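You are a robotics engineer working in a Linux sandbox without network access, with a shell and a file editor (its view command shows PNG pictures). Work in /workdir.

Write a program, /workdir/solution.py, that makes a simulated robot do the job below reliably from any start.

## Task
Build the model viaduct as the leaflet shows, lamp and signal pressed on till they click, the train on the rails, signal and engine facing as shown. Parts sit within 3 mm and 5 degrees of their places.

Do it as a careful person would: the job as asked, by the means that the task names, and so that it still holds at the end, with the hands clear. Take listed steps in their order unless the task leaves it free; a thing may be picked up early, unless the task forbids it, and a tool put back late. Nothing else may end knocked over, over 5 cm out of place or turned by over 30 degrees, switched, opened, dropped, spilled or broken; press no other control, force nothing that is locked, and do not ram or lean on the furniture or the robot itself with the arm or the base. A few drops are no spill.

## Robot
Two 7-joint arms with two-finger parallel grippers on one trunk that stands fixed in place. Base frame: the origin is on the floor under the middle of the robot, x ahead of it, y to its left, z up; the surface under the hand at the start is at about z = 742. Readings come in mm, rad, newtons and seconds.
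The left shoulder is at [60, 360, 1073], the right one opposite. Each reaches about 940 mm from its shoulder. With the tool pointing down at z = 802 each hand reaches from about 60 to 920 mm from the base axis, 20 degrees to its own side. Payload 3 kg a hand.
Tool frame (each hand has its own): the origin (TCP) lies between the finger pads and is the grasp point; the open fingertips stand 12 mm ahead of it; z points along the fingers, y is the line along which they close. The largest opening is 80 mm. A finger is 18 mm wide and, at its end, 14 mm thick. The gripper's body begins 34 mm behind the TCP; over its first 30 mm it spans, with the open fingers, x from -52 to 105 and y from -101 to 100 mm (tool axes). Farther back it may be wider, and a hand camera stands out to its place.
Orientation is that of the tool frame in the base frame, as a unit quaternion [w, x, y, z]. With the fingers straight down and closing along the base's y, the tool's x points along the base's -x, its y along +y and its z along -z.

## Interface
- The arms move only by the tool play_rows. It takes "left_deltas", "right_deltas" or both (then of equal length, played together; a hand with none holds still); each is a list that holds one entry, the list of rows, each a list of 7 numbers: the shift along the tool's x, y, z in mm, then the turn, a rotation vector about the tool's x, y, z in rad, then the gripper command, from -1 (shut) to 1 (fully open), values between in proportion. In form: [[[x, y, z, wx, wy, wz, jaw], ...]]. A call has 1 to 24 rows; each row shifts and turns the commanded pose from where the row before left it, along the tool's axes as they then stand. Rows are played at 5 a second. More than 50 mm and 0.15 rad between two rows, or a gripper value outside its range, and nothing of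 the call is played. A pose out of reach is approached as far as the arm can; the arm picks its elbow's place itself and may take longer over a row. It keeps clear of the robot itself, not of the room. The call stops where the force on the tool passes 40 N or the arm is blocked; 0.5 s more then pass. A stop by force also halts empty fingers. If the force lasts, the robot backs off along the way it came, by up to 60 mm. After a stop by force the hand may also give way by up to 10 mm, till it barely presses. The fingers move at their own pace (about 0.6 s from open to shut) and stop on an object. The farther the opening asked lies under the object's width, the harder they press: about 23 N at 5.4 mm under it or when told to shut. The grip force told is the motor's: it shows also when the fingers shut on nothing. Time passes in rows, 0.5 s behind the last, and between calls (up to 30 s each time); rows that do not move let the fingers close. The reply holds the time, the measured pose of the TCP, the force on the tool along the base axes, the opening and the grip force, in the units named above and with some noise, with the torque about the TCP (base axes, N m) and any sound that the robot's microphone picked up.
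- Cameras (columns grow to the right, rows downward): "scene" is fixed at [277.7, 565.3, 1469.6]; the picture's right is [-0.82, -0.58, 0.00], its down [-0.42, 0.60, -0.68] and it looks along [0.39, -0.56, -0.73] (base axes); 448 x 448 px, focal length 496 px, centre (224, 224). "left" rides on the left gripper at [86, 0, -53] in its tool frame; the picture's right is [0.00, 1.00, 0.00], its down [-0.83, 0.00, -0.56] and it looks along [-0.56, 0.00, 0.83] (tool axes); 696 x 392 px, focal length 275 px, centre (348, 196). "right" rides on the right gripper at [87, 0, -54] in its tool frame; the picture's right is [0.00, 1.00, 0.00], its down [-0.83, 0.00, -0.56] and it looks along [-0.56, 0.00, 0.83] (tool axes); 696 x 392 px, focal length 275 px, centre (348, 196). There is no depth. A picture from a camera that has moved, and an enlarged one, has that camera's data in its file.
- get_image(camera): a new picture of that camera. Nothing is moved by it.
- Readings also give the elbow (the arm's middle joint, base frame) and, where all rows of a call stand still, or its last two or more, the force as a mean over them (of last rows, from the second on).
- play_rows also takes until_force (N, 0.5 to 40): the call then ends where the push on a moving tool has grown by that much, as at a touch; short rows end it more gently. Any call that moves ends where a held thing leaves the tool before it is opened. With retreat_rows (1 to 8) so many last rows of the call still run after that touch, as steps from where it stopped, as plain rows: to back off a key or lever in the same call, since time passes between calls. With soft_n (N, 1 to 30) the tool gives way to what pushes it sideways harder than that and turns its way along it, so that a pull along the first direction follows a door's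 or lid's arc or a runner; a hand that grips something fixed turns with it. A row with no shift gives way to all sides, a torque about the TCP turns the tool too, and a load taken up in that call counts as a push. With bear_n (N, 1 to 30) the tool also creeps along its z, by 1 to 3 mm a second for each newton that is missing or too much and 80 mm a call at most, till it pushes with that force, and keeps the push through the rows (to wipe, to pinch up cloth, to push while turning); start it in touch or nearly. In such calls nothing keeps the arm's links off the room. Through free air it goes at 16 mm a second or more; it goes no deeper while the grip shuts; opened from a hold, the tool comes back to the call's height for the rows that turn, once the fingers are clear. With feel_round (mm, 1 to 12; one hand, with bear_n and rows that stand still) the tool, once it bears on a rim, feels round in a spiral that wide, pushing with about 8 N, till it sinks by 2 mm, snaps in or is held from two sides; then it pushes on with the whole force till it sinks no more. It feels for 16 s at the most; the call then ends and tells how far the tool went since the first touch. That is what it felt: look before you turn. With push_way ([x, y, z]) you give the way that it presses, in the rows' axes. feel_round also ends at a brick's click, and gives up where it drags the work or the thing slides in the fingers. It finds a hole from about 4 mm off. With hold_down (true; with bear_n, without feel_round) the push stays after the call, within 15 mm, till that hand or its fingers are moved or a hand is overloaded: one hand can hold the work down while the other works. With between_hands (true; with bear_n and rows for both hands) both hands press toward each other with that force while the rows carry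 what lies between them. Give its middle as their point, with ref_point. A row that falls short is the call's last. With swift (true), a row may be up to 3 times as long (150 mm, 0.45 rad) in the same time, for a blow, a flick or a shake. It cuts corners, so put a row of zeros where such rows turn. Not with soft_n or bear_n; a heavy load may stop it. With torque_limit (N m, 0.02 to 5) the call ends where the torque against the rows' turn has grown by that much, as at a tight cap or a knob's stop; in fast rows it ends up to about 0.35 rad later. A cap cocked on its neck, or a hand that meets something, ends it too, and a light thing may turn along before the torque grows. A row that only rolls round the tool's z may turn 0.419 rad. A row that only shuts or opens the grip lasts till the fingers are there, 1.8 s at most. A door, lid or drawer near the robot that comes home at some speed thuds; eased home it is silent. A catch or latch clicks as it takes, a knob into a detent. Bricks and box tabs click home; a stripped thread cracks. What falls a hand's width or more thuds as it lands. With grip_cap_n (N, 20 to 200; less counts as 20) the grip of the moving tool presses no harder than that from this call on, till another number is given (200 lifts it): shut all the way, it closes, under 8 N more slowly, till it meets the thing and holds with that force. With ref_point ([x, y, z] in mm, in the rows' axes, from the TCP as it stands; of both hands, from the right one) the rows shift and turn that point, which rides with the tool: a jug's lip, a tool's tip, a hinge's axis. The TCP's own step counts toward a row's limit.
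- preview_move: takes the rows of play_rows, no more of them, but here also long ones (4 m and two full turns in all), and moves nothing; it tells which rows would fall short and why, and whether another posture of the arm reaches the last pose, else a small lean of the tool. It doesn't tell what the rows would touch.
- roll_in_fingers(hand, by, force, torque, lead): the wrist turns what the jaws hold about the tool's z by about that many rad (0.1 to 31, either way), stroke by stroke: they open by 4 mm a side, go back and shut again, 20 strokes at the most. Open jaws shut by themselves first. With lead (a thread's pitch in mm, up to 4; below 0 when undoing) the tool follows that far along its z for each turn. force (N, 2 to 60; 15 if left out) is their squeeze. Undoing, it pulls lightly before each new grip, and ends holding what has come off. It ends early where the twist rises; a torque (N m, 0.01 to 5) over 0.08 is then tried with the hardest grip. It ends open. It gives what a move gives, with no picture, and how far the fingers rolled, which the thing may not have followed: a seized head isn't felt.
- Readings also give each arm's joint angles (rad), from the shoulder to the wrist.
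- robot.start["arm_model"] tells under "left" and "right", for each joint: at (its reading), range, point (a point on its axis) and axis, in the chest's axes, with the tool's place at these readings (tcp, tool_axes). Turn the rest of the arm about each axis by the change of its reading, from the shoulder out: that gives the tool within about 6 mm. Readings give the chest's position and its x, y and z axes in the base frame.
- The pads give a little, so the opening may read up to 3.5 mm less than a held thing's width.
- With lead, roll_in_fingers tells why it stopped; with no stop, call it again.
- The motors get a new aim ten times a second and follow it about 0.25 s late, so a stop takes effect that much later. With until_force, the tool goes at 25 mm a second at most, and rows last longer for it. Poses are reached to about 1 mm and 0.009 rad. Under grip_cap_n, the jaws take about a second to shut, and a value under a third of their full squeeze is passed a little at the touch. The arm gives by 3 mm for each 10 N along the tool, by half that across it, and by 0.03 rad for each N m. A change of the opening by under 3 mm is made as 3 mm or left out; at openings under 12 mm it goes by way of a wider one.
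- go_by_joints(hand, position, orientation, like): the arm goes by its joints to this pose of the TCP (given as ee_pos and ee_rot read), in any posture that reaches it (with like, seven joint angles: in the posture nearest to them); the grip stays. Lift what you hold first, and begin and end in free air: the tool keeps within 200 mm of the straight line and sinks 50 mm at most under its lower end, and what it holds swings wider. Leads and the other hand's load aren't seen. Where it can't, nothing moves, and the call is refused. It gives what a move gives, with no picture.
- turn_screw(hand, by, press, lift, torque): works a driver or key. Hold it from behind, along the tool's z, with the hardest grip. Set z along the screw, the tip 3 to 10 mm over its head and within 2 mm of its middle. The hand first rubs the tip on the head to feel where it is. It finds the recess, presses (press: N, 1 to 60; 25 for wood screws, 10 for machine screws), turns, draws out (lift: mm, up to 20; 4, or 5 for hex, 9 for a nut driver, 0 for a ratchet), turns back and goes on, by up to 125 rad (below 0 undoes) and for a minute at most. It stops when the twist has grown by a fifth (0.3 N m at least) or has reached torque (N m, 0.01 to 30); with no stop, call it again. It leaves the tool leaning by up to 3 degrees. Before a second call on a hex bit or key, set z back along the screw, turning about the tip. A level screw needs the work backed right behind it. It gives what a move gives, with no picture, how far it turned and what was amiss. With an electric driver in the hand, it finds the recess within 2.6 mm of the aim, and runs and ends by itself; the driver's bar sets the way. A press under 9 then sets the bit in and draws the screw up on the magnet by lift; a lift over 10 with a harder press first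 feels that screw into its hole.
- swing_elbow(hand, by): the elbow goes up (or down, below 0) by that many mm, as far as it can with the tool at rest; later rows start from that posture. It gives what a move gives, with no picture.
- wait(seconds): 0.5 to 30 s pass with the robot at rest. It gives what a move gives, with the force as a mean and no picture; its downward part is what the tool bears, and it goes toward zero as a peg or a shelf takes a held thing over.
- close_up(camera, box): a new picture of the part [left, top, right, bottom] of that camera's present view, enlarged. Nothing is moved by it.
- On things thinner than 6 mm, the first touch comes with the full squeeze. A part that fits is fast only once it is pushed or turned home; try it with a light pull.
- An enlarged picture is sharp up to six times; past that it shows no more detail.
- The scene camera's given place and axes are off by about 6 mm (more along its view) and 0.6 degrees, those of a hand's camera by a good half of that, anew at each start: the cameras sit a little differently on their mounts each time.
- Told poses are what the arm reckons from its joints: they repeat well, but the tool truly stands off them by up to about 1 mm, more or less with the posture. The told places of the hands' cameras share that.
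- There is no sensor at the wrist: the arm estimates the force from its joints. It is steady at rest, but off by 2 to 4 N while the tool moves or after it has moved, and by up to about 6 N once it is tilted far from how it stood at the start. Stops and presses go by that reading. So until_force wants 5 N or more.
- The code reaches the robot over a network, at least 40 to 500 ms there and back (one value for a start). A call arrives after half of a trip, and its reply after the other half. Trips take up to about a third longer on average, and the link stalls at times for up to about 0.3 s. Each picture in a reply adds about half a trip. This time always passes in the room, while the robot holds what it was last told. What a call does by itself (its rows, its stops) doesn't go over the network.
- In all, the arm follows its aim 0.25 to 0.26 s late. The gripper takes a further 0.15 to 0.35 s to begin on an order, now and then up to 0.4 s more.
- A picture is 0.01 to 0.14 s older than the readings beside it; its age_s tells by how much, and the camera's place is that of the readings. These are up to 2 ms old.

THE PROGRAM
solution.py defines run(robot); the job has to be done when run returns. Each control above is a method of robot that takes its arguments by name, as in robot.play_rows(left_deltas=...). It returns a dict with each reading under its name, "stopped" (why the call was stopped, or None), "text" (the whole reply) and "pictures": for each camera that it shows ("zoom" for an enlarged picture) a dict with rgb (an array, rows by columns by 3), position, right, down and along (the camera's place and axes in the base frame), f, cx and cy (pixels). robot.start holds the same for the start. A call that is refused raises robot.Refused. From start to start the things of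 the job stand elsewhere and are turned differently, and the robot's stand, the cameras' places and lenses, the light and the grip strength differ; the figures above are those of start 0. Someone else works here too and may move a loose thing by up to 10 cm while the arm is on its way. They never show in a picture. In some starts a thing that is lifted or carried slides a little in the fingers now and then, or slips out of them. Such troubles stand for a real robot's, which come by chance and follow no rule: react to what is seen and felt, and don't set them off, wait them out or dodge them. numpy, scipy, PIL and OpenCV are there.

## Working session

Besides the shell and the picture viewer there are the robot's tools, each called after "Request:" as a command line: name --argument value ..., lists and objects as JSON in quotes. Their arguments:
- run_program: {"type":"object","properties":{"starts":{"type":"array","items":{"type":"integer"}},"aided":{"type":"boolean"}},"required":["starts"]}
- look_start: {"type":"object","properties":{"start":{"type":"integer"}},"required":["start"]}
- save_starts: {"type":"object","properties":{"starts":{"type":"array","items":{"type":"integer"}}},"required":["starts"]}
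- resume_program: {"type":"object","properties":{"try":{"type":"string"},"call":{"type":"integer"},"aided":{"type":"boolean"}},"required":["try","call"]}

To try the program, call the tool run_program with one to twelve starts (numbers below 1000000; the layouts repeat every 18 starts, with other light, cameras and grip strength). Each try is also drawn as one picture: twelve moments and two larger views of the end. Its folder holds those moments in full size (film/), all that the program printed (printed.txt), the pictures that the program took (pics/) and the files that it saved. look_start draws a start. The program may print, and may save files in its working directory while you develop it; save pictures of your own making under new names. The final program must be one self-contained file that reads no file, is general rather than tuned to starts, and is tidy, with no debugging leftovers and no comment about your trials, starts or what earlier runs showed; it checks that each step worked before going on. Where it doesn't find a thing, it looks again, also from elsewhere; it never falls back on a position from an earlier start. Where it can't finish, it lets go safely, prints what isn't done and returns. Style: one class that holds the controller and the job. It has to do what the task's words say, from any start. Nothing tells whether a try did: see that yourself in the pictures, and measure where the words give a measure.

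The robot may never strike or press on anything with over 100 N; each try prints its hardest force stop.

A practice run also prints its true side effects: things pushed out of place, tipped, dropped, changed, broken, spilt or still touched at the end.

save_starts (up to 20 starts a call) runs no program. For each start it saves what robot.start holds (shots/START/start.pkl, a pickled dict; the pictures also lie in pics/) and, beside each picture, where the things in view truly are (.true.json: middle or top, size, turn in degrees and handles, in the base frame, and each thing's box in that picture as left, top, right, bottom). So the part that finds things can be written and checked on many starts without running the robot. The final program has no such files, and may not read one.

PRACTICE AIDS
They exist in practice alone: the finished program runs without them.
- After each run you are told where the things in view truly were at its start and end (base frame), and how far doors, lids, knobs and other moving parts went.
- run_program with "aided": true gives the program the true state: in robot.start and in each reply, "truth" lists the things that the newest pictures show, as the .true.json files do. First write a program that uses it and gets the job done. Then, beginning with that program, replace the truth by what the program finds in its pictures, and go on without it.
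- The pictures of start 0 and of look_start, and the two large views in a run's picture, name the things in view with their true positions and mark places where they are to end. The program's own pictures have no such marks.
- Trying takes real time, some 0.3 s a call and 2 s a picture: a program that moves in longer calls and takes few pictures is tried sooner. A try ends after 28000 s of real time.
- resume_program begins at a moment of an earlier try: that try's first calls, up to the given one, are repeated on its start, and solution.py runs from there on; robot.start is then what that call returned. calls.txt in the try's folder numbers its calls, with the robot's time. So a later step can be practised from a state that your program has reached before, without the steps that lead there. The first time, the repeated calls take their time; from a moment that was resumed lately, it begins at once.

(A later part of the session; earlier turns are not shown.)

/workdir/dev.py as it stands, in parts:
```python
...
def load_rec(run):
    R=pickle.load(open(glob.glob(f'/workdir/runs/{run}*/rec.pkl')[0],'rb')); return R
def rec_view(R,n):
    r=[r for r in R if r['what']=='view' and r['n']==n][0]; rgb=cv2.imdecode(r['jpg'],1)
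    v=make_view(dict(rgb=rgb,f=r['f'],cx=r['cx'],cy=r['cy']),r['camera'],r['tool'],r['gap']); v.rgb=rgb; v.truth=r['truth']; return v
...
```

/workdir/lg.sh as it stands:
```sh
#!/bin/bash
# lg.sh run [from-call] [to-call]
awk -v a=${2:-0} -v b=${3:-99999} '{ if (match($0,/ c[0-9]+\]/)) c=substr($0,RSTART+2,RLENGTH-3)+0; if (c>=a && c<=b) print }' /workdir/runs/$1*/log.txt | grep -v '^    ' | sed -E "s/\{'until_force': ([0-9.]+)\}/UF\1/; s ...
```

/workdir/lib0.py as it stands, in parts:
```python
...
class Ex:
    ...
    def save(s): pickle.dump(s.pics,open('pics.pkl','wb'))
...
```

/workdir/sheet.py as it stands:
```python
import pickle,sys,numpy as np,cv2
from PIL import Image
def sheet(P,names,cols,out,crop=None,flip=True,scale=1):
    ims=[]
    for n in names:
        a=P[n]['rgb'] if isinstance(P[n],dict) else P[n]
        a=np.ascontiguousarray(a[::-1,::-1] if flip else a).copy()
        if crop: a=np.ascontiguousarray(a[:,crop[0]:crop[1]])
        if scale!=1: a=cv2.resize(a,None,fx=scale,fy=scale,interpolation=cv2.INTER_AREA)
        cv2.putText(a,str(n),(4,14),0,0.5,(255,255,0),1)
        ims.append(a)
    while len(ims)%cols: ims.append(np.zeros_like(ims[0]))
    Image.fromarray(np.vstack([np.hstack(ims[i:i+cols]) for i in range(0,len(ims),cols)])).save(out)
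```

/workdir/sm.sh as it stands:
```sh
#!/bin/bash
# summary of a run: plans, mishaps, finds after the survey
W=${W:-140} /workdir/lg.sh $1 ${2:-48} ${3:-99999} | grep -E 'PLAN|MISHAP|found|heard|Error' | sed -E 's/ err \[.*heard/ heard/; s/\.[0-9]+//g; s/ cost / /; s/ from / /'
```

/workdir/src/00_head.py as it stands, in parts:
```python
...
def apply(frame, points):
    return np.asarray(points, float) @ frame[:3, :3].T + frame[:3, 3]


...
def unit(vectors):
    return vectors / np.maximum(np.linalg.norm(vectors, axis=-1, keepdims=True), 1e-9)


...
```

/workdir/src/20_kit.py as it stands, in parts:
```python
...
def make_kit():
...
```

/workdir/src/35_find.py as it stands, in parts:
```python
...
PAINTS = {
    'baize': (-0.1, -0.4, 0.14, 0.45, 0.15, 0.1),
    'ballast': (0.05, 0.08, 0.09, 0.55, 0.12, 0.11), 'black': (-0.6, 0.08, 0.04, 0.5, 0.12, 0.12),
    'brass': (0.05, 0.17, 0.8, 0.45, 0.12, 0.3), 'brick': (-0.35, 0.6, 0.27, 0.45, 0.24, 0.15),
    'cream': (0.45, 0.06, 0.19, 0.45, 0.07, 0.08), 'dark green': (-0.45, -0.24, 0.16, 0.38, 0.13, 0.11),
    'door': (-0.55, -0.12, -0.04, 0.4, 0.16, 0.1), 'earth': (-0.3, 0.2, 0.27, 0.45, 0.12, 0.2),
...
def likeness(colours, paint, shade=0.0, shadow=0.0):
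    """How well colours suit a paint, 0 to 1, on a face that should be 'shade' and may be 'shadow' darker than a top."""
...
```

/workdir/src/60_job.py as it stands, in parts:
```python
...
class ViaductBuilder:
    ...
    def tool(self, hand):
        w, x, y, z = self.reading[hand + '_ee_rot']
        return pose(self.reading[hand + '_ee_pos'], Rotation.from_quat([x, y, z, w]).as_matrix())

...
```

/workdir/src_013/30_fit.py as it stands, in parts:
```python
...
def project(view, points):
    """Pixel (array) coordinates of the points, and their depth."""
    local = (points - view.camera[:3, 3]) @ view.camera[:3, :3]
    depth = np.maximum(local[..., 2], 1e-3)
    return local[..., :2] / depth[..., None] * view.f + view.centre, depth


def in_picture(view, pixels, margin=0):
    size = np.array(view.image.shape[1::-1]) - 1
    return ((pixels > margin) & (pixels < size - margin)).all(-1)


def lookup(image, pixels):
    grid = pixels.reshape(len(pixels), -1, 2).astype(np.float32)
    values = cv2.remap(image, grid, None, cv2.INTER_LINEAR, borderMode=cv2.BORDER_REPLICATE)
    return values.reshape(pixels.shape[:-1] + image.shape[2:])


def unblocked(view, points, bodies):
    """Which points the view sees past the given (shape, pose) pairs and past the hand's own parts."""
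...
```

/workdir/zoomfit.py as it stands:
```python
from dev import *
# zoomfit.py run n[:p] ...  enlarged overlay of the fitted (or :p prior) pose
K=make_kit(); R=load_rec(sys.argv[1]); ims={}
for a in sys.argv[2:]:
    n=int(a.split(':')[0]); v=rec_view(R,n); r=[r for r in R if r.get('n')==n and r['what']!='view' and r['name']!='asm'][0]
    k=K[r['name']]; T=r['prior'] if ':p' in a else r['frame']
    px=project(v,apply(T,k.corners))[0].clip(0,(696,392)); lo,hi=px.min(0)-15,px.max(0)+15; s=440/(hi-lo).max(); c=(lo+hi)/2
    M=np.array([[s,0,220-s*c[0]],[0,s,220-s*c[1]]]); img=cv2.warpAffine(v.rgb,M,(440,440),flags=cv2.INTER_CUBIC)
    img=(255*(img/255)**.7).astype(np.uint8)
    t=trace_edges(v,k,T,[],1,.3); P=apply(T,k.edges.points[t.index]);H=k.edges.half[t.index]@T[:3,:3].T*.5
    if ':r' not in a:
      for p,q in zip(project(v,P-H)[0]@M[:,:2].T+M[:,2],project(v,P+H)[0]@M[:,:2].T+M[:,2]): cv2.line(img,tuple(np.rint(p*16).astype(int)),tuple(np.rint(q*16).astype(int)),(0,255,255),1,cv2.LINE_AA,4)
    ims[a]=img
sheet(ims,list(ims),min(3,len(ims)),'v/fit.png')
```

Request:
run_program --starts '[0,2,3,4,5,6]'

```text
start 0: the program did not end by itself; ended at 1115 s after 472 calls; force stops 0; side effects: none; picture: runs/015_start0/film.png
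truly, at the start (base frame, mm): scenic river base middle [643.0, -15.0, 750.0], turned -90.0 degrees; tall brick abutment middle [797.0, 299.0, 789.0], turned 100.0 degrees; brick pier middle [609.0, 278.0, 771.0], turned -57.0 degrees; long brick parapet middle [586.0, -254.0, 751.0], turned -73.0 degrees; tall brick abutment middle [744.0, 169.0, 789.0], turned 107.0 degrees; brick pier middle [754.0, 53.0, 771.0], turned -85.0 degrees; long brick parapet middle [750.0, -282.0, 751.0], turned -3.0 degrees; brick arch middle [463.0, 289.0, 762.0], turned 89.0 degrees; brick arch middle [462.0, 199.0, 761.0], turned 165.0 degrees; brick arch middle [663.0, 199.0, 762.0], turned 60.0 degrees; viaduct deck middle [528.0, -16.0, 753.0], turned -95.0 degrees; railway track middle [486.0, -277.0, 748.0], turned -108.0 degrees; model steam engine middle [751.0, -131.0, 762.0], turned -152.0 degrees; model coal wagon middle [741.0, -65.0, 756.0], turned -110.0 degrees; model lineside hut middle [585.0, 182.0, 757.0], turned 4.0 degrees; model lamp post middle [708.0, -238.0, 748.0], turned 172.0 degrees
truly, at the end (base frame, mm): scenic river base middle [643.0, -15.0, 750.0], turned -90.0 degrees; tall brick abutment middle [643.0, 91.0, 799.0], turned 90.0 degrees; brick pier middle [643.0, 20.0, 781.0], turned -90.0 degrees; long brick parapet middle [622.0, -15.0, 860.0], turned -90.0 degrees; tall brick abutment middle [643.0, -121.0, 799.0], turned -90.0 degrees; brick pier middle [643.0, -50.0, 781.0], turned -90.0 degrees; long brick parapet middle [665.0, -15.0, 860.0], turned 90.0 degrees; brick arch middle [643.0, -85.0, 826.0], turned 90.0 degrees; viaduct deck middle [644.0, -15.0, 852.0], turned -90.0 degrees; railway track middle [643.0, -14.0, 858.0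], turned -90.0 degrees; model steam engine middle [751.0, -131.0, 762.0], turned -152.0 degrees; model coal wagon middle [377.0, -239.0, 754.0], turned -60.0 degrees; model lineside hut middle [599.0, 55.0, 767.0], turned 90.0 degrees; model lamp post middle [665.0, 88.0, 881.0], turned 90.0 degrees; model railway signal middle [417.0, 35.0, 746.0], turned -119.0 degrees; viaduct leaflet middle [898.0, -15.0, 873.0], turned -91.0 degrees

start 2: the program ran to its end; ended at 1602 s after 575 calls; force stops 0; side effects: none; picture: runs/015_start2/film.png
truly, at the start (base frame, mm): scenic river base middle [743.0, -65.0, 750.0], turned -90.0 degrees; tall brick abutment middle [773.0, 170.0, 789.0], turned 5.0 degrees; brick pier middle [840.0, 78.0, 771.0], turned -19.0 degrees; long brick parapet middle [651.0, -338.0, 751.0], turned -89.0 degrees; tall brick abutment middle [867.0, 197.0, 789.0], turned 7.0 degrees; brick pier middle [907.0, 275.0, 771.0], turned 17.0 degrees; long brick parapet middle [686.0, -303.0, 751.0], turned -95.0 degrees; brick arch middle [683.0, 235.0, 762.0], turned -77.0 degrees; brick arch middle [562.0, 117.0, 761.0], turned -124.0 degrees; brick arch middle [785.0, 260.0, 762.0], turned 49.0 degrees; viaduct deck middle [559.0, -52.0, 752.0], turned -135.0 degrees; railway track middle [603.0, -325.0, 748.0], turned -91.0 degrees; model steam engine middle [851.0, -194.0, 762.0], turned 66.0 degrees; model coal wagon middle [783.0, -250.0, 756.0], turned 129.0 degrees; model lineside hut middle [677.0, 143.0, 757.0], turned -13.0 degrees; model lamp post middle [834.0, -293.0, 748.0], turned 86.0 degrees
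truly, at the end (base frame, mm): scenic river base middle [743.0, -65.0, 750.0], turned -90.0 degrees; tall brick abutment middle [743.0, 41.0, 799.0], turned 90.0 degrees; brick pier middle [743.0, -30.0, 781.0], turned -90.0 degrees; long brick parapet middle [764.0, -65.0, 860.0], turned 90.0 degrees; tall brick abutment middle [743.0, -171.0, 799.0], turned -90.0 degrees; brick pier middle [743.0, -100.0, 781.0], turned -90.0 degrees; long brick parapet middle [721.0, -65.0, 860.0], turned -90.0 degrees; brick arch middle [743.0, -135.0, 826.0], turned -90.0 degrees; brick arch middle [743.0, 5.0, 826.0], turned -90.0 degrees; brick arch middle [743.0, -65.0, 826.0], turned 90.0 degrees; viaduct deck middle [742.0, -65.0, 852.0], turned -90.0 degrees; railway track middle [742.0, -65.0, 858.0], turned -90.0 degrees; model steam engine middle [452.0, 1.0, 760.0], turned 0.0 degrees; model coal wagon middle [783.0, -250.0, 756.0], turned 129.0 degrees; model lineside hut middle [699.0, 5.0, 767.0], turned 90.0 degrees; model lamp post middle [764.0, 38.0, 881.0], turned 90.0 degrees
Gave up: there is no way to take the signal to its place. Not built in: signal, wagon, engine.

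start 3: the program ran to its end; ended at 3151 s after 1104 calls; force stops 0; side effects: none; picture: runs/015_start3/film.png
truly, at the start (base frame, mm): scenic river base middle [671.0, -27.0, 750.0], turned -73.0 degrees; tall brick abutment middle [697.0, 276.0, 789.0], turned 68.0 degrees; brick pier middle [607.0, 200.0, 771.0], turned -82.0 degrees; long brick parapet middle [633.0, -287.0, 751.0], turned -90.0 degrees; tall brick abutment middle [609.0, 273.0, 789.0], turned -108.0 degrees; brick pier middle [681.0, 210.0, 771.0], turned 140.0 degrees; long brick parapet middle [587.0, -336.0, 751.0], turned -93.0 degrees; brick arch middle [473.0, 300.0, 762.0], turned -67.0 degrees; brick arch middle [508.0, 200.0, 762.0], turned -92.0 degrees; brick arch middle [605.0, 336.0, 762.0], turned 176.0 degrees; viaduct deck middle [525.0, -91.0, 753.0], turned -89.0 degrees; railway track middle [472.0, -326.0, 748.0], turned 129.0 degrees; model steam engine middle [702.0, -245.0, 762.0], turned 148.0 degrees; model coal wagon middle [760.0, -372.0, 756.0], turned 115.0 degrees; model lineside hut middle [513.0, 95.0, 757.0], turned -22.0 degrees; model lamp post middle [710.0, -303.0, 748.0], turned 53.0 degrees
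truly, at the end (base frame, mm): scenic river base middle [671.0, -28.0, 750.0], turned -73.0 degrees; tall brick abutment middle [640.0, 73.0, 799.0], turned 108.0 degrees; brick pier middle [661.0, 6.0, 781.0], turned -73.0 degrees; long brick parapet middle [633.0, -287.0, 751.0], turned -90.0 degrees; tall brick abutment middle [703.0, -129.0, 799.0], turned -73.0 degrees; brick pier middle [682.0, -61.0, 781.0], turned 107.0 degrees; long brick parapet middle [587.0, -336.0, 751.0], turned -93.0 degrees; brick arch middle [473.0, 300.0, 762.0], turned -67.0 degrees; brick arch middle [508.0, 200.0, 762.0], turned -92.0 degrees; brick arch middle [605.0, 336.0, 762.0], turned 176.0 degrees; viaduct deck middle [525.0, -91.0, 753.0], turned -89.0 degrees; railway track middle [472.0, -326.0, 748.0], turned 129.0 degrees; model steam engine middle [702.0, -245.0, 762.0], turned 148.0 degrees; model coal wagon middle [760.0, -372.0, 756.0], turned 115.0 degrees; model lineside hut middle [405.0, 2.0, 750.0], turned 0.0 degrees; model lamp post middle [710.0, -303.0, 748.0], turned 53.0 degrees
Gave up: the work gets no further. Not built in: hut, arch, arch, arch, deck, track, parapet, parapet, lamp, signal, wagon, engine.

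start 4: the program ran to its end; ended at 1815 s after 616 calls; force stops 0; side effects: none; picture: runs/015_start4/film.png
truly, at the start (base frame, mm): scenic river base middle [640.0, 75.0, 750.0], turned 93.0 degrees; tall brick abutment middle [773.0, 371.0, 789.0], turned -140.0 degrees; brick pier middle [743.0, 238.0, 771.0], turned 174.0 degrees; long brick parapet middle [530.0, -180.0, 751.0], turned -98.0 degrees; tall brick abutment middle [608.0, 457.0, 789.0], turned 85.0 degrees; brick pier middle [688.0, 369.0, 771.0], turned -44.0 degrees; long brick parapet middle [648.0, -170.0, 751.0], turned -86.0 degrees; brick arch middle [508.0, 410.0, 762.0], turned -87.0 degrees; brick arch middle [509.0, 302.0, 762.0], turned 106.0 degrees; brick arch middle [601.0, 365.0, 762.0], turned -79.0 degrees; viaduct deck middle [521.0, 83.0, 753.0], turned -91.0 degrees; railway track middle [471.0, -167.0, 748.0], turned -89.0 degrees; model steam engine middle [590.0, -294.0, 762.0], turned -4.0 degrees; model coal wagon middle [689.0, -261.0, 756.0], turned 83.0 degrees; model lineside hut middle [686.0, 287.0, 757.0], turned 19.0 degrees; model lamp post middle [773.0, 46.0, 750.0], turned 180.0 degrees
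truly, at the end (base frame, mm): scenic river base middle [640.0, 75.0, 750.0], turned 93.0 degrees; tall brick abutment middle [646.0, -31.0, 799.0], turned -87.0 degrees; brick pier middle [639.0, 109.0, 781.0], turned 93.0 degrees; long brick parapet middle [662.0, 75.0, 860.0], turned -87.0 degrees; tall brick abutment middle [635.0, 180.0, 799.0], turned 93.0 degrees; brick pier middle [642.0, 40.0, 781.0], turned -87.0 degrees; long brick parapet middle [618.0, 73.0, 860.0], turned -87.0 degrees; brick arch middle [644.0, 4.0, 826.0], turned 93.0 degrees; brick arch middle [641.0, 74.0, 826.0], turned 93.0 degrees; viaduct deck middle [640.0, 74.0, 852.0], turned 93.0 degrees; railway track middle [640.0, 74.0, 858.0], turned -87.0 degrees; model steam engine middle [590.0, -294.0, 762.0], turned -4.0 degrees; model coal wagon middle [689.0, -261.0, 756.0], turned 83.0 degrees; model lineside hut middle [688.0, 7.0, 767.0], turned -87.0 degrees; model lamp post middle [624.0, -30.0, 881.0], turned -87.0 degrees; model railway signal middle [430.0, 2.0, 766.0], turned 0.0 degrees
Gave up: the signal is nowhere to be seen. Not built in: signal, wagon, engine.

start 5: the program ran to its end; ended at 674 s after 199 calls; force stops 0; side effects: none; picture: runs/015_start5/film.png
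truly, at the start (base frame, mm): scenic river base middle [643.0, -15.0, 750.0], turned -90.0 degrees; tall brick abutment middle [787.0, 290.0, 789.0], turned -161.0 degrees; brick pier middle [695.0, 188.0, 771.0], turned 177.0 degrees; long brick parapet middle [556.0, -229.0, 751.0], turned -91.0 degrees; tall brick abutment middle [626.0, 187.0, 789.0], turned -111.0 degrees; brick pier middle [752.0, 180.0, 771.0], turned -168.0 degrees; long brick parapet middle [728.0, -360.0, 751.0], turned -12.0 degrees; brick arch middle [472.0, 310.0, 761.0], turned -32.0 degrees; brick arch middle [458.0, 180.0, 761.0], turned -33.0 degrees; brick arch middle [576.0, 298.0, 762.0], turned -91.0 degrees; viaduct deck middle [535.0, 0.0, 753.0], turned -87.0 degrees; railway track middle [474.0, -259.0, 748.0], turned -109.0 degrees; model steam engine middle [721.0, -209.0, 762.0], turned -152.0 degrees; model coal wagon middle [708.0, -271.0, 756.0], turned 157.0 degrees; model lineside hut middle [563.0, 207.0, 757.0], turned -157.0 degrees; model lamp post middle [780.0, -281.0, 748.0], turned 52.0 degrees
truly, at the end (base frame, mm): scenic river base middle [643.0, -15.0, 750.0], turned -90.0 degrees; tall brick abutment middle [787.0, 290.0, 789.0], turned -161.0 degrees; brick pier middle [695.0, 188.0, 771.0], turned 177.0 degrees; long brick parapet middle [556.0, -229.0, 751.0], turned -91.0 degrees; tall brick abutment middle [626.0, 187.0, 789.0], turned -111.0 degrees; brick pier middle [752.0, 180.0, 771.0], turned -168.0 degrees; long brick parapet middle [728.0, -360.0, 751.0], turned -12.0 degrees; brick arch middle [472.0, 310.0, 761.0], turned -32.0 degrees; brick arch middle [458.0, 180.0, 761.0], turned -33.0 degrees; brick arch middle [576.0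, 298.0, 762.0], turned -91.0 degrees; viaduct deck middle [379.0, -30.0, 751.0], turned -90.0 degrees; railway track middle [474.0, -259.0, 748.0], turned -109.0 degrees; model steam engine middle [721.0, -209.0, 762.0], turned -152.0 degrees; model coal wagon middle [708.0, -271.0, 756.0], turned 157.0 degrees; model lineside hut middle [563.0, 207.0, 757.0], turned -157.0 degrees; model lamp post middle [780.0, -281.0, 748.0], turned 52.0 degrees
Gave up: the fingers missed the signal. Not built in: abutment, abutment, pier, pier, hut, arch, arch, arch, deck, track, parapet, parapet, lamp, signal, wagon, engine.

start 6: the program did not end by itself; ended at 676 s after 231 calls; force stops 0; side effects: none; picture: runs/015_start6/film.png
truly, at the start (base frame, mm): scenic river base middle [707.0, -87.0, 750.0], turned -86.0 degrees; tall brick abutment middle [778.0, 295.0, 789.0], turned -142.0 degrees; brick pier middle [714.0, 271.0, 771.0], turned 13.0 degrees; long brick parapet middle [599.0, -364.0, 751.0], turned 84.0 degrees; tall brick abutment middle [764.0, 191.0, 789.0], turned -121.0 degrees; brick pier middle [682.0, 148.0, 771.0], turned -84.0 degrees; long brick parapet middle [727.0, -268.0, 751.0], turned -171.0 degrees; brick arch middle [512.0, 195.0, 761.0], turned -167.0 degrees; brick arch middle [514.0, 110.0, 762.0], turned 99.0 degrees; brick arch middle [666.0, 203.0, 762.0], turned -177.0 degrees; viaduct deck middle [527.0, -78.0, 752.0], turned -60.0 degrees; railway track middle [515.0, -389.0, 748.0], turned 64.0 degrees; model steam engine middle [810.0, -347.0, 762.0], turned 41.0 degrees; model coal wagon middle [539.0, -242.0, 756.0], turned 81.0 degrees; model lineside hut middle [526.0, 261.0, 757.0],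 turned 153.0 degrees; model lamp post middle [720.0, -353.0, 748.0], turned -58.0 degrees
truly, at the end (base frame, mm): scenic river base middle [707.0, -87.0, 750.0], turned -86.0 degrees; tall brick abutment middle [717.0, 280.0, 775.0], turned -166.0 degrees; brick pier middle [675.0, 262.0, 755.0], turned 14.0 degrees; long brick parapet middle [599.0, -364.0, 751.0], turned 84.0 degrees; tall brick abutment middle [700.0, 19.0, 799.0], turned 94.0 degrees; brick pier middle [682.0, 148.0, 771.0], turned -84.0 degrees; long brick parapet middle [727.0, -268.0, 751.0], turned -171.0 degrees; brick arch middle [512.0, 195.0, 761.0], turned -167.0 degrees; brick arch middle [514.0, 110.0, 762.0], turned 99.0 degrees; brick arch middle [666.0, 203.0, 762.0], turned -177.0 degrees; viaduct deck middle [527.0, -78.0, 752.0], turned -60.0 degrees; railway track middle [515.0, -389.0, 748.0], turned 64.0 degrees; model steam engine middle [810.0, -347.0, 762.0], turned 41.0 degrees; model coal wagon middle [539.0, -242.0, 756.0], turned 81.0 degrees; model lineside hut middle [526.0, 261.0, 757.0], turned 153.0 degrees; model lamp post middle [720.0, -353.0, 748.0], turned -58.0 degrees
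```

```bash
cd /workdir; free -m; for s in 0 6; do ls runs/015_start$s; tail -3 runs/015_start$s/printed.txt; tail -2 runs/015_start$s/calls.txt; tail -3 runs/015_start$s/log.txt | cut -c1-200; done; du -sh runs; df -h . | tail -1; for s in 0 2 4; do echo == $s; ./sm.sh 015_start$s 330 | head -32; done
```

```text
               total        used        free      shared  buff/cache   available
Mem:            3984         338        3683          13         173        3645
Swap:              0           0           0
calls.txt
film
film.png
log.txt
pics
printed.txt
solution.py
471 1115.2 s play_rows
472 1115.4 s close_up
[1316s c467]  play r 21  t=1108 [ 720.4 -373.6 1071.3] err [-0.5  0.3 -0.5] 0.45 F [0.9, 0.8, 0.4] gap 17.10  
[1320s c469]  play r 6  t=1112 [ 726.7 -217.4 1070.7] err [ 0.1 -0.3 -1.1] 0.64 F [-0.9, 0.5, 0.6] gap 17.10  
[1323s c471]  play r 6  t=1115 [ 726.   -57.6 1070.7] err [-0.6 -0.1 -1.1] 0.53 F [-1.2, 0.3, -0.9] gap 17.10  
calls.txt
film
film.png
log.txt
pics
printed.txt
solution.py
230 675.8 s play_rows
231 676.1 s close_up
[676s c231] review signal False 0.62 <634.3,-352.8,750.4 yaw129.0 tilt95.1> 0.38
[676s c231] review wagon False 0.55 <538.6,-241.3,743.9 yaw-99.2 tilt0.6> 1.49
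[676s c231] review engine False 0.71 <810.0,-345.4,741.7 yaw41.6 tilt0.6> 0.25
1.7G	runs
/dev/vda        252G  3.2G   79G   4% /
== 0
[c340] PLAN lamp left 1 w 4 lean 15 15 <429,0,739 yaw-59 tilt0> to slot
[c358] play l 10 UF25 t=755 [666 88 886] heard: snap
[c362] PLAN signal right 27 w 4 lean 30 66 <779,-349,750 yaw-92 tilt95> to <425,0,740 yaw180 tilt0>
[c376] PLAN signal left 2 w 4 lean 15 15 <425,0,739 yaw179 tilt0> to slot
[c382] MISHAP the signal is not where it was
[c391] found signal 0 <437,18,749 yaw-119 tilt95>
[c391] PLAN signal left 36 w 15 lean 6 6 <437,18,749 yaw-119 tilt95> to <376,-86,748 yaw90 tilt95>
[c394] MISHAP the signal is not where it was
[c433] MISHAP the signal is nowhere to be seen
== 2
[c336] play r 7 UF25 t=715 [764 35 887] heard: snap
[c340] PLAN signal right 36 w 15 lean 5 5 <807,-371,750 yaw93 tilt95> to <501,107,748 yaw123 tilt95>
[c350] MISHAP the signal has shifted in the fingers
[c361] found signal 0 <467,-158,749 yaw-27 tilt95>
[c361] PLAN signal right 27 w 4 lean 30 66 <467,-158,749 yaw-27 tilt95> to <523,-121,740 yaw-150 tilt0>
[c374] PLAN signal right 2 w 4 lean 15 15 <523,-121,737 yaw-149 tilt0> to slot
[c376] MISHAP the signal is not where it was
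[c416] MISHAP the signal is nowhere to be seen
[c454] MISHAP the signal is nowhere to be seen
[c494] MISHAP the signal is nowhere to be seen
[c534] MISHAP the signal is nowhere to be seen
[c566] found signal 0 <901,-12,750 yaw-89 tilt96>
[c566] MISHAP there is no way to take the signal to its place
[c574] MISHAP there is no way to take the signal to its place
== 4
[c337] MISHAP it found no way there; nothing moved
[c349] found lamp 0 <383,-77,749 yaw145 tilt94>
[c349] PLAN lamp left 19 w 4 lean 31 63 <383,-77,749 yaw145 tilt94> to <429,0,740 yaw60 tilt0>
[c365] PLAN lamp right 1 w 4 lean 15 15 <428,-1,738 yaw60 tilt0> to slot
[c382] play r 9 UF25 t=923 [623 -30. 885] heard: snap
[c386] PLAN signal right 27 w 4 lean 30 66 <688,-137,751 yaw18 tilt95> to <432,0,740 yaw0 tilt0>
[c399] PLAN signal left 2 w 4 lean 15 15 <433,-0,739 yaw0 tilt0> to slot
[c409] MISHAP the signal has shifted in the fingers
[c453] found signal 0 <783,-381,854 yaw-91 tilt96>
[c453] PLAN signal right 12 w 4 lean 67 30 <783,-381,854 yaw-91 tilt96> to slot
[c455] MISHAP the signal is not where it was
[c463] found signal 0 <973,-435,852 yaw129 tilt82>
[c463] MISHAP there is no way to take the signal to its place
[c499] MISHAP the signal is nowhere to be seen
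[c527] MISHAP the signal is nowhere to be seen
[c555] MISHAP the signal is nowhere to be seen
[c585] MISHAP the signal is nowhere to be seen
[c615] MISHAP the signal is nowhere to be seen
```

```bash
cd /workdir && export OMP_NUM_THREADS=1 OPENBLAS_NUM_THREADS=1; W=170 ./lg.sh 015_start4 386 410 | grep -v ' play '; echo; W=170 ./lg.sh 015_start2 340 376 | grep -v -E ' play |review'; echo; W=170 ./lg.sh 015_start0 362 394 | grep -v -E 'review [^s]| play '; echo;  W=170 ./lg.sh 015_start5 46 100 | grep -v -E 'review [^s]| play .* gap 2[34]|site|state' | head -30
```

```text
[c386] site v94 asm 0.70 <640.3,72.9,742.4 yaw92.7 tilt0.1> d [ 0. -0.5 0.2] [ 0. -0.2 0. ]
[c386] built v94 lamp 0.75 <624.5,-30.3,855.7 yaw92.8 tilt0.2> d [ 1. 0.5 -0.8] [-0.1 0.1 0.1]
[c386] state
[c386] PLAN signal right cost 27.08 w 4.60 lean 30 66 from <688.7,-137.3,751.2 yaw18.3 tilt95.8> to <432.8,0.0,740.0 yaw0.0 tilt0.0>
[c388] loose v95 signal 0.65 <690.0,-138.5,751.4 yaw18.8 tilt96.2> d [ 1.5 -1.1 0.1] [0.3 0.3 0.4]
[c395] load v96 signal 0.49 <431.0,-1.3,762.7 yaw0.4 tilt1.8> d [ 0.1 -1.3 -1.9] [0.8 1.5 0.6]
[c399] state
[c399] PLAN signal left cost 2.27 w 4.60 lean 15 15 from <433.0,-0.2,739.6 yaw0.0 tilt0.2> to slot
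[c403] loose v97 signal 0.48 <433.0,-1.3,740.1 yaw-0.7 tilt0.5> d [-0.3 -1. 0.4] [-0. -0.6 -0.7]
[c409] load v98 signal 0.22 <559.3,173.1,888.6 yaw92.5 tilt0.9> d [-0.2 1.6 1.5] [-0.8 0.1 -0. ]
[c409] MISHAP the signal has shifted in the fingers

[c340] site v80 asm 0.77 <742.1,-65.4,742.7 yaw-90.0 tilt0.3> d [ 0. 0.1 -0.1] [0.1 0.1 0.1]
[c340] built v80 lamp 0.80 <763.3,38.4,855.7 yaw-91.5 tilt0.7> d [ 0.5 0.8 -0.8] [-0.6 0.4 -1.6]
[c340] state
[c340] PLAN signal right cost 36.31 w 15 lean 5 5 from <807.3,-371.8,750.9 yaw93.4 tilt95.4> to <501.9,107.9,748.2 yaw123.4 tilt95.4>
[c343] loose v81 signal 0.54 <808.9,-371.5,751.9 yaw93.3 tilt96.6> d [1.5 0.3 0.4] [-0.2 1.2 -0.1]
[c350] load v82 signal 0.16 <499.3,106.8,771.7 yaw122.2 tilt95.8> d [-0.4 -0.8 -1.6] [-0.2 0.1 -1.2]
[c350] MISHAP the signal has shifted in the fingers
[c355] state
[c361] site v84 asm 0.88 <741.9,-65.3,742.4 yaw-90.3 tilt0.6> d [ 0. 0.3 -0.1] [-0. -0.1 -0. ]
[c361] found signal 0.44 <467.7,-158.7,749.1 yaw-27.9 tilt95.7>
[c361] state
[c361] PLAN signal right cost 27.37 w 4.60 lean 30 66 from <467.7,-158.7,749.1 yaw-27.9 tilt95.7> to <523.8,-121.9,740.0 yaw-150.0 tilt0.0>
[c364] loose v86 signal 0.41 <467.2,-159.8,749.0 yaw-27.3 tilt96.1> d [-0.3 -1.3 -0.4] [ 0.2 -0.6 0.6]
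[c370] load v87 signal 0.55 <523.2,-121.2,758.5 yaw-149.3 tilt1.5> d [-0.9 1.5 -6.3] [-0.7 -1.3 0.4]
[c374] state
[c374] PLAN signal right cost 2.29 w 4.60 lean 15 15 from <523.8,-121.4,737.0 yaw-149.8 tilt0.3> to slot
[c376] loose v88 signal 0.32 <524.5,-121.6,738.2 yaw-147.8 tilt1.2> d [1.2 0.2 1.1] [-0.6 1.3 2. ]
[c376] MISHAP the signal is not where it was

[c362] site v86 asm 0.94 <643.6,-14.8,741.2 yaw-90.3 tilt0.2> d [ 0. 0.1 -0.1] [-0.1 -0. -0. ]
[c362] built v86 lamp 0.84 <665.1,87.5,856.6 yaw-89.5 tilt0.1> d [-0.1 -0.4 1.1] [0. 0.2 0.8]
[c362] state
[c362] PLAN signal right cost 27.13 w 4.60 lean 30 66 from <779.9,-349.7,750.1 yaw-92.9 tilt95.6> to <425.2,0.0,740.0 yaw180.0 tilt0.0>
[c365] loose v87 signal 0.60 <779.3,-349.9,751.1 yaw-92.6 tilt96.6> d [-0.6 -0.4 0.5] [-0.2 -1. 0.3]
[c372] load v88 signal 0.52 <425.4,0.2,764.2 yaw179.8 tilt0.4> d [-0.2 -0.6 -0.4] [ 0.6 -0. -0.1]
[c376] state
[c376] PLAN signal left cost 2.28 w 4.60 lean 15 15 from <425.5,0.4,739.7 yaw179.9 tilt0.3> to slot
[c378] straighten right None
[c382] loose v89 signal 0.00 <421.8,-2.8,739.7 yaw172.3 tilt0.7> d [-3.5 -3.8 -0. ] [ 0.2 0.4 -7.6]
[c382] MISHAP the signal is not where it was
[c383] state
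[c391] site v90 asm 0.90 <642.9,-15.7,742.0 yaw-90.2 tilt0.2> d [ 0. 0. -0.] [-0. 0. -0.]
[c391] found signal 0.40 <437.4,18.5,749.1 yaw-119.4 tilt95.6>
[c391] state
[c391] PLAN signal left cost 36.39 w 15 lean 6 6 from <437.4,18.5,749.1 yaw-119.4 tilt95.6> to <376.3,-86.5,748.2 yaw90.6 tilt95.6>
[c394] loose v93 signal 0.36 <436.6,19.5,749.6 yaw-119.3 tilt96.6> d [-0.8 0.9 0.1] [-0.8 -0.6 0.1]
[c394] MISHAP the signal is not where it was

[c46] play r 6 t=85 [ 716.9 -44.8 1072. ] err [-0.3 0.3 0.6] 0.21 F [-0.7, 0.0, 0.3] gap 80.10 
[c47] calibrate right 4 6 [-0.8 -1.2 8.5] 0.82 <642.3,-15.6,742.0 yaw-89.9 tilt0.0>
[c47] found deck 0.86 <534.3,-0.1,742.1 yaw-87.4 tilt0.1>
[c47] found arch 0.70 <472.4,309.6,741.2 yaw-31.7 tilt1.8>
[c47] found arch 0.68 <576.0,298.6,742.0 yaw88.6 tilt1.1>
[c47] found track 0.62 <473.0,-258.9,744.6 yaw-109.3 tilt0.3>
[c47] found arch 0.60 <457.9,179.4,740.7 yaw-33.0 tilt1.8>
[c47] found parapet 0.90 <726.6,-361.0,741.8 yaw168.4 tilt0.7>
[c47] found parapet 0.88 <556.1,-229.7,741.6 yaw-91.0 tilt1.1>
[c47] found lamp 0.79 <763.9,-300.9,749.9 yaw-128.4 tilt93.9>
[c47] found hut 0.75 <562.3,206.2,741.9 yaw22.4 tilt0.4>
[c47] found pier 0.73 <694.5,187.7,742.2 yaw176.6 tilt0.7>
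[c47] found pier 0.71 <751.8,180.0,741.9 yaw-168.1 tilt0.7>
[c47] found signal 0.66 <738.3,9.8,750.6 yaw-6.1 tilt96.2>
[c47] found abutment 0.61 <625.2,186.6,741.7 yaw-110.9 tilt0.5>
[c47] found abutment 0.54 <785.9,289.3,742.2 yaw-161.3 tilt0.3>
[c47] found engine 0.53 <720.3,-209.1,742.2 yaw-152.2 tilt0.6>
[c47] found wagon 0.52 <707.4,-271.5,743.7 yaw-23.1 tilt0.6>
[c47] world [ 469. -395. 799. 365.] []
[c47] PLAN deck left cost 13.15 w 58.20 lean 0 0 from <534.3,-0.1,742.1 yaw-87.4 tilt0.1> to <379.0,-30.0,740.0 yaw-90.0 tilt0.0>
[c48] play l 1 t=116 [ 380.7 480.5 1059.6] err [ 0.5 0.1 -0.2] 0.00 F [0.6, -2.1, 0.5] gap 67.10 
[c49] play r 24 t=122 [ 398.4 -455.6 1061.4] err [-0.6 -0.2 0.7] 0.35 F [-0.1, 2.5, 0.8] gap 80.10 
[c50] play r 2 t=123 [ 380.7 -480. 1060.4] err [0.7 0. 0.4] 0.26 F [1.2, 2.6, 0.9] gap 80.10 
[c51] play l 18 t=127 [531.7 33.3 807.3] err [-1. -0.6 0.3] 0.33 F [-0.3, -1.2, 0.6] gap 67.10 
[c52] loose v21 deck 0.81 <534.4,-0.2,742.8 yaw-87.5 tilt0.1> d [ 0.1 -0.1 0.7] [ 0.2 -0.1 -0.1]
[c53] play l 4 UF10 t=129 [532.8 33.1 793.3] err [-0. -0.7 0.4] 0.33 F [-0.1, -0.1, 1.1] gap 67.10 
[c54] play l 9 UF7 t=132 [532.9 33. 757.9] err [-0. -0.8 0. ] 0.33 F [0.3, -1.4, 0.3] gap 67.10 
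[c55] play l 1 t=133 [532.8 33.1 757.9] err [-0.1 -0.7 0. ] 0.32 F [-1.3, 0.5, 3.8] gap 57.70 
[c56] play l 5 t=134 [533. 33.6 782.7] err [ 0.1 0.1 -0.2] 0.37 F [1.3, -0.7, -2.2] gap 57.70 
[c57] play l 8 t=137 [378.5 2.8 780.1] err [-0.5 -0.5 0.1] 0.23 F [-0.1, -0.9, -1.1] gap 57.70 
```

```bash
cd /workdir && export OMP_NUM_THREADS=1 OPENBLAS_NUM_THREADS=1; python zoomfit.py 015_start4 95 96 97 98 97:r 98:r; cp v/fit.png v/fit1.png; python zoomfit.py 015_start2 81 82 82:r 86:r 87 88; python -c "
from PIL import Image
a,b=Image.open('v/fit1.png'),Image.open('v/fit.png'); im=Image.new('RGB',(a.width,a.height*2)); im.paste(a,(0,0)); im.paste(b,(0,a.height)); im.save('v/fit.png')"; W=170 ./lg.sh 015_start5 60 100 | grep -E 'PLAN|loose|MISH|play . 1 ' | head
```

```text
[c61] play l 1 t=142 [378.8 2.7 756.1] err [-0. -0.3 0. ] 0.23 F [0.0, -0.9, 1.2] gap 67.60 
[c62] PLAN signal left cost 49.36 w 56.30 lean 0 0 from <738.3,9.8,750.6 yaw-6.1 tilt96.2> to <352.3,-247.8,748.3 yaw113.9 tilt96.2>
[c63] play l 1 t=168 [378.4 3.2 801.2] err [-0.3 0.2 -0. ] 0.22 F [0.8, -1.4, -0.3] gap 64.50 
[c65] loose v23 signal 0.47 <737.6,10.3,751.6 yaw-6.2 tilt95.9> d [-0.9 0.5 1.3] [-0.3 0.7 -0.1]
[c68] play l 1 t=179 [734.3 -16.9 757.5] err [-0.4 0.2 0.3] 0.07 F [0.0, 0.3, 0.1] gap 51.20 
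[c68] MISHAP the fingers missed the signal
[c69] play l 1 t=180 [734.3 -16.9 757.5] err [-0.2 0.1 0.2] 0.07 F [0.1, 0.4, -0.2] gap 60.30 
[c72] play l 1 t=188 [ 380.5 480.6 1058.7] err [ 0.4 0. -0.8] 0.43 F [0.4, -1.2, 0.2] gap 60.30 
[c79] PLAN signal left cost 40.68 w 56.30 lean 0 0 from <737.8,7.6,751.3 yaw-6.3 tilt95.7> to <359.6,-260.0,748.3 yaw143.7 tilt95.7>
[c80] play l 1 t=228 [ 380.4 479.6 1060.1] err [0.2 0.2 0.2] 0.26 F [0.0, -1.0, 1.7] gap 65.30 
```

View /workdir/v/fit.png

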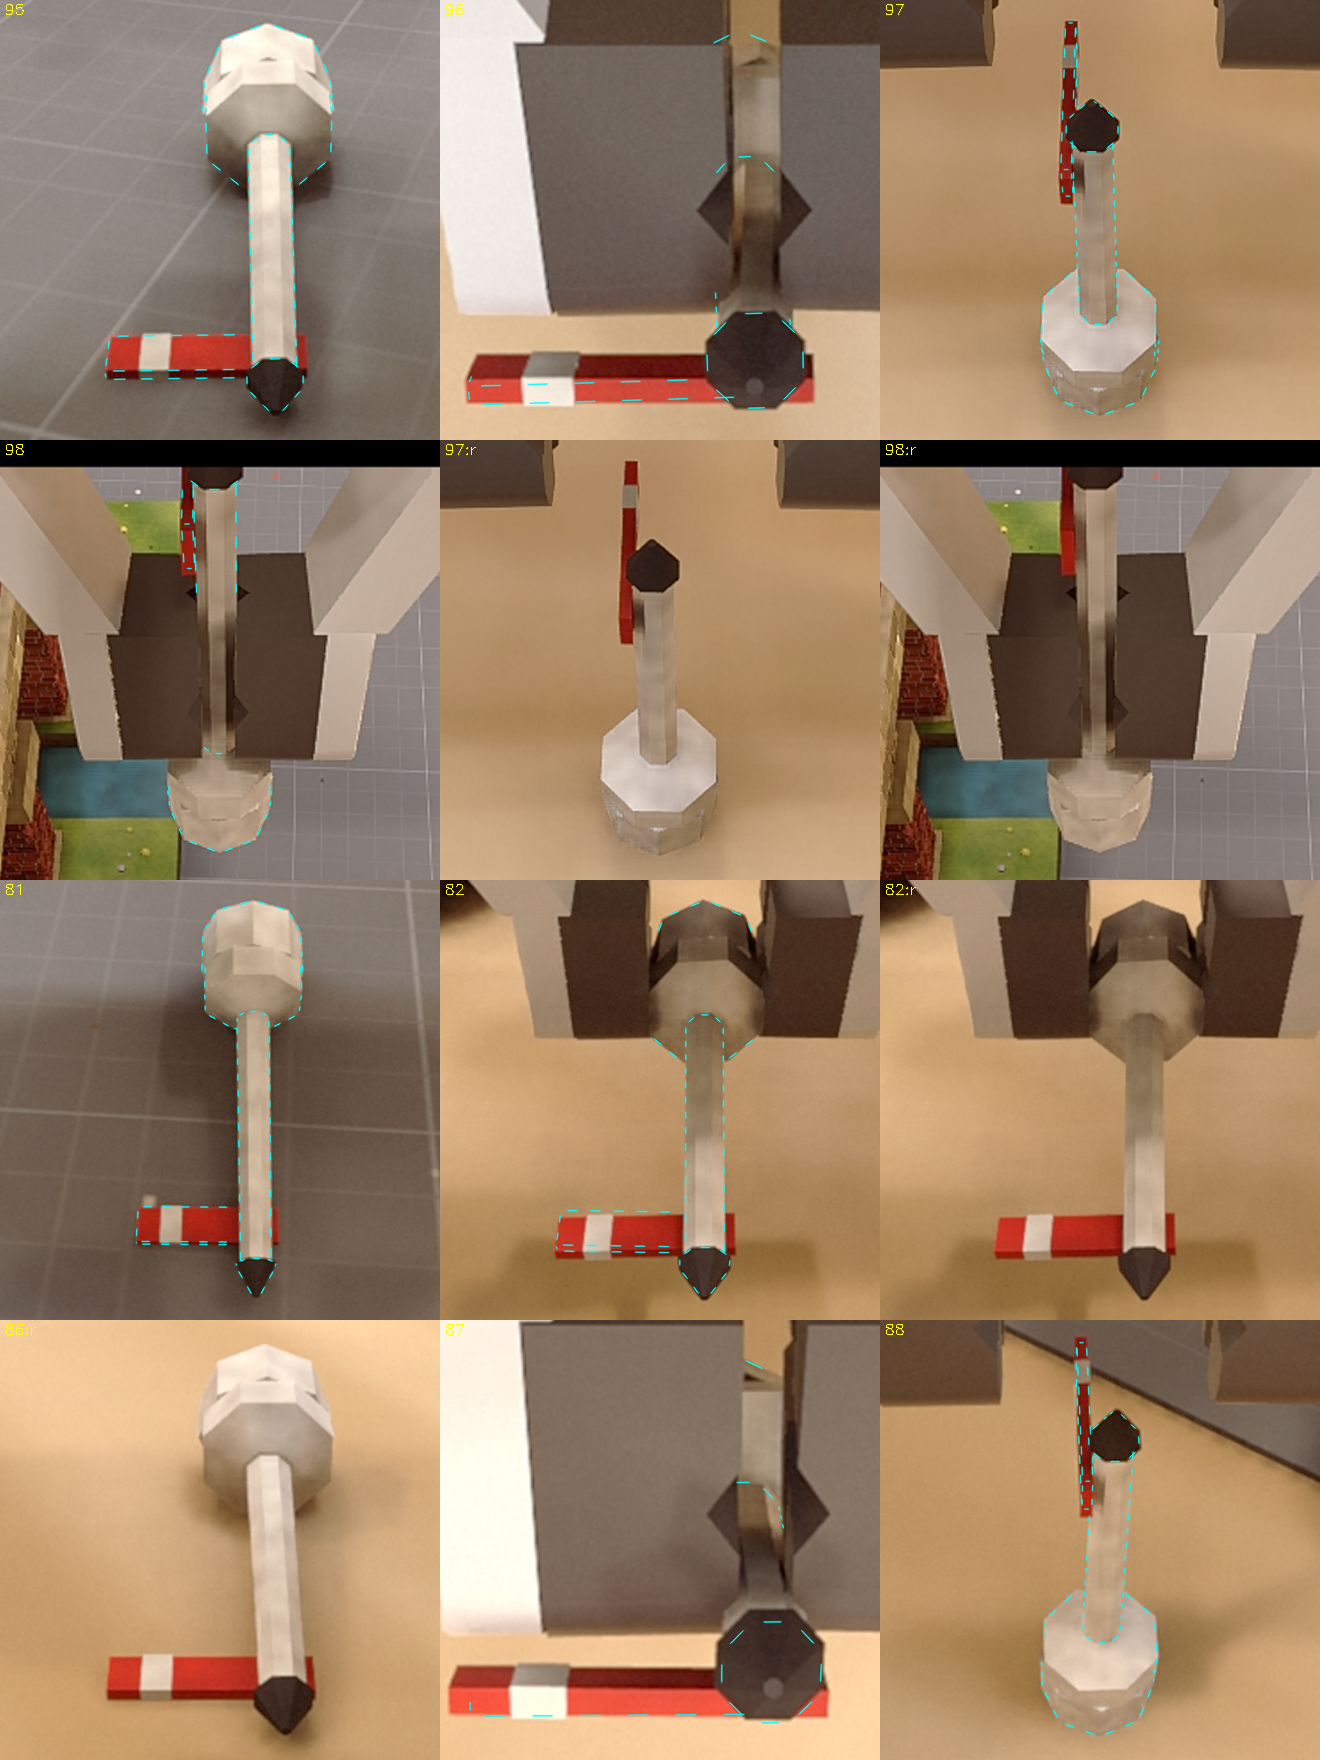

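```bash
cd /workdir && export OMP_NUM_THREADS=1 OPENBLAS_NUM_THREADS=1; cat > t_col2.py <<'E'
from dev import *
import collections
K=make_kit(); D=collections.defaultdict(list)
for run in sys.argv[1:]:
    R=load_rec(run)
    for r in R:
        if r['what'] in('loose','load','built') and r['sure']>.15:
            v=rec_view(R,r['n']); k=K[r['name']]; T=r['frame']
            if r['name']!='signal' and r['sure']<.38: continue
            P=apply(T,k.faces.points); N=k.faces.normals@T[:3,:3].T; px=project(v,P)[0]
            ok=((unit(v.camera[:3,3]-P)*N).sum(1)>.25)&in_picture(v,px,2); ok[ok]=unblocked(v,P[ok],[(k,T)])
            if not ok.any(): continue
            c=lookup(v.colours,px[ok]).reshape(-1,3); d=np.linalg.norm(P[ok]-v.tool[:3,3],axis=1)
            for p in set(k.faces.paints[ok]):
                m=k.faces.paints[ok]==p
                l=likeness(c[m].copy(),p,.3*(1-N[ok][m,2].clip(0)),(1-d[m]/200).clip(0))
                D[r['name'],p].append((run,r['n'],r['what'],T[0,3]<469,m.sum(),*np.median(c[m],0),np.median(N[ok][m,2]),l.mean()))
for (n,p),L in sorted(D.items()):
    A=np.array([l[4:] for l in L]); A=A[A[:,0]>3]
    if len(A) and np.percentile(A[:,5],15)<.6: print(n,p,len(A),'b',np.percentile(A[:,1],[5,50,95]),'rg',np.percentile(A[:,2],[5,50,95]),'gb',np.percentile(A[:,3],[5,50,95]),'like',np.percentile(A[:,5],[5,50]),PAINTS[p])
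for l in D['signal','white'][::2]: print(l[0][-1],l[1:5],np.array(l[5:]))
E
python t_col2.py 015_start2 015_start4 015_start5 013_start0 013_start3
```

```text
abutment cream 28 b [-0.84 -0.31  0.17] rg [0.08 0.17 0.25] gb [0.21 0.31 0.38] like [0.3  0.76] (0.45, 0.06, 0.19, 0.45, 0.07, 0.08)
arch stone 38 b [-0.63 -0.25 -0.04] rg [0.15 0.23 0.7 ] gb [0.32 0.48 0.57] like [0.   0.66] (0.35, 0.13, 0.33, 0.45, 0.09, 0.15)
engine brass 4 b [-0.78 -0.3  -0.06] rg [0.21 0.21 0.29] gb [0.5  0.83 0.91] like [0.37 0.92] (0.05, 0.17, 0.8, 0.45, 0.12, 0.3)
engine red 2 b [-0.77 -0.72 -0.66] rg [1.06 1.16 1.27] gb [0.1  0.15 0.21] like [0.16 0.31] (-0.25, 0.72, 0.25, 0.4, 0.25, 0.22)
hut earth 17 b [-0.88 -0.66 -0.4 ] rg [-0.03  0.24  0.29] gb [0.31 0.44 0.63] like [0.1  0.81] (-0.3, 0.2, 0.27, 0.45, 0.12, 0.2)
hut slate 17 b [-1.14 -0.7  -0.18] rg [-0.01  0.09  0.13] gb [-0.05  0.03  0.05] like [0.28 0.67] (-0.2, -0.03, -0.06, 0.35, 0.07, 0.045)
lamp dark green 30 b [-1.3  -0.95 -0.53] rg [-0.32 -0.13 -0.06] gb [0.12 0.21 0.26] like [0.48 0.69] (-0.45, -0.24, 0.16, 0.38, 0.13, 0.11)
lamp glass 26 b [-0.79 -0.08  0.51] rg [0.01 0.1  0.21] gb [0.4  0.5  0.69] like [0.22 0.79] (0.45, 0.02, 0.35, 0.45, 0.1, 0.16)
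pier cream 26 b [-0.8   0.05  0.33] rg [0.08 0.11 0.24] gb [0.2  0.27 0.34] like [0.52 0.76] (0.45, 0.06, 0.19, 0.45, 0.07, 0.08)
signal black 2 b [-1. -1. -1.] rg [0.19 0.21 0.23] gb [0.06 0.11 0.17] like [0.49 0.6 ] (-0.6, 0.08, 0.04, 0.5, 0.12, 0.12)
signal red 16 b [-0.78 -0.3  -0.2 ] rg [0.71 0.94 1.11] gb [0.09 0.11 0.2 ] like [0.19 0.3 ] (-0.25, 0.72, 0.25, 0.4, 0.25, 0.22)
signal white 17 b [-0.22  0.45  0.52] rg [0.03 0.05 0.11] gb [0.09 0.11 0.21] like [0.2  0.54] (0.62, -0.01, 0.02, 0.33, 0.08, 0.07)
wagon black 2 b [-1.02 -0.98 -0.95] rg [0.16 0.2  0.23] gb [0.05 0.09 0.13] like [0.53 0.73] (-0.6, 0.08, 0.04, 0.5, 0.12, 0.12)
2 (81, 'loose', False, 135) [0.32 0.05 0.11 0.7  0.71]
2 (86, 'loose', True, 133) [0.56 0.03 0.1  0.7  0.58]
2 (88, 'loose', False, 133) [0.32 0.11 0.2  0.03 0.22]
4 (96, 'load', True, 15) [-0.48  0.11  0.13  0.03  0.82]
4 (98, 'load', False, 90) [ 0.17  0.09  0.17 -0.    0.2 ]
5 (27, 'loose', False, 120) [0.46 0.05 0.11 0.71 0.53]
5 (35, 'loose', False, 120) [0.45 0.05 0.11 0.71 0.53]
5 (43, 'loose', False, 120) [0.47 0.05 0.11 0.71 0.54]
5 (51, 'loose', False, 120) [0.51 0.05 0.11 0.71 0.55]
```

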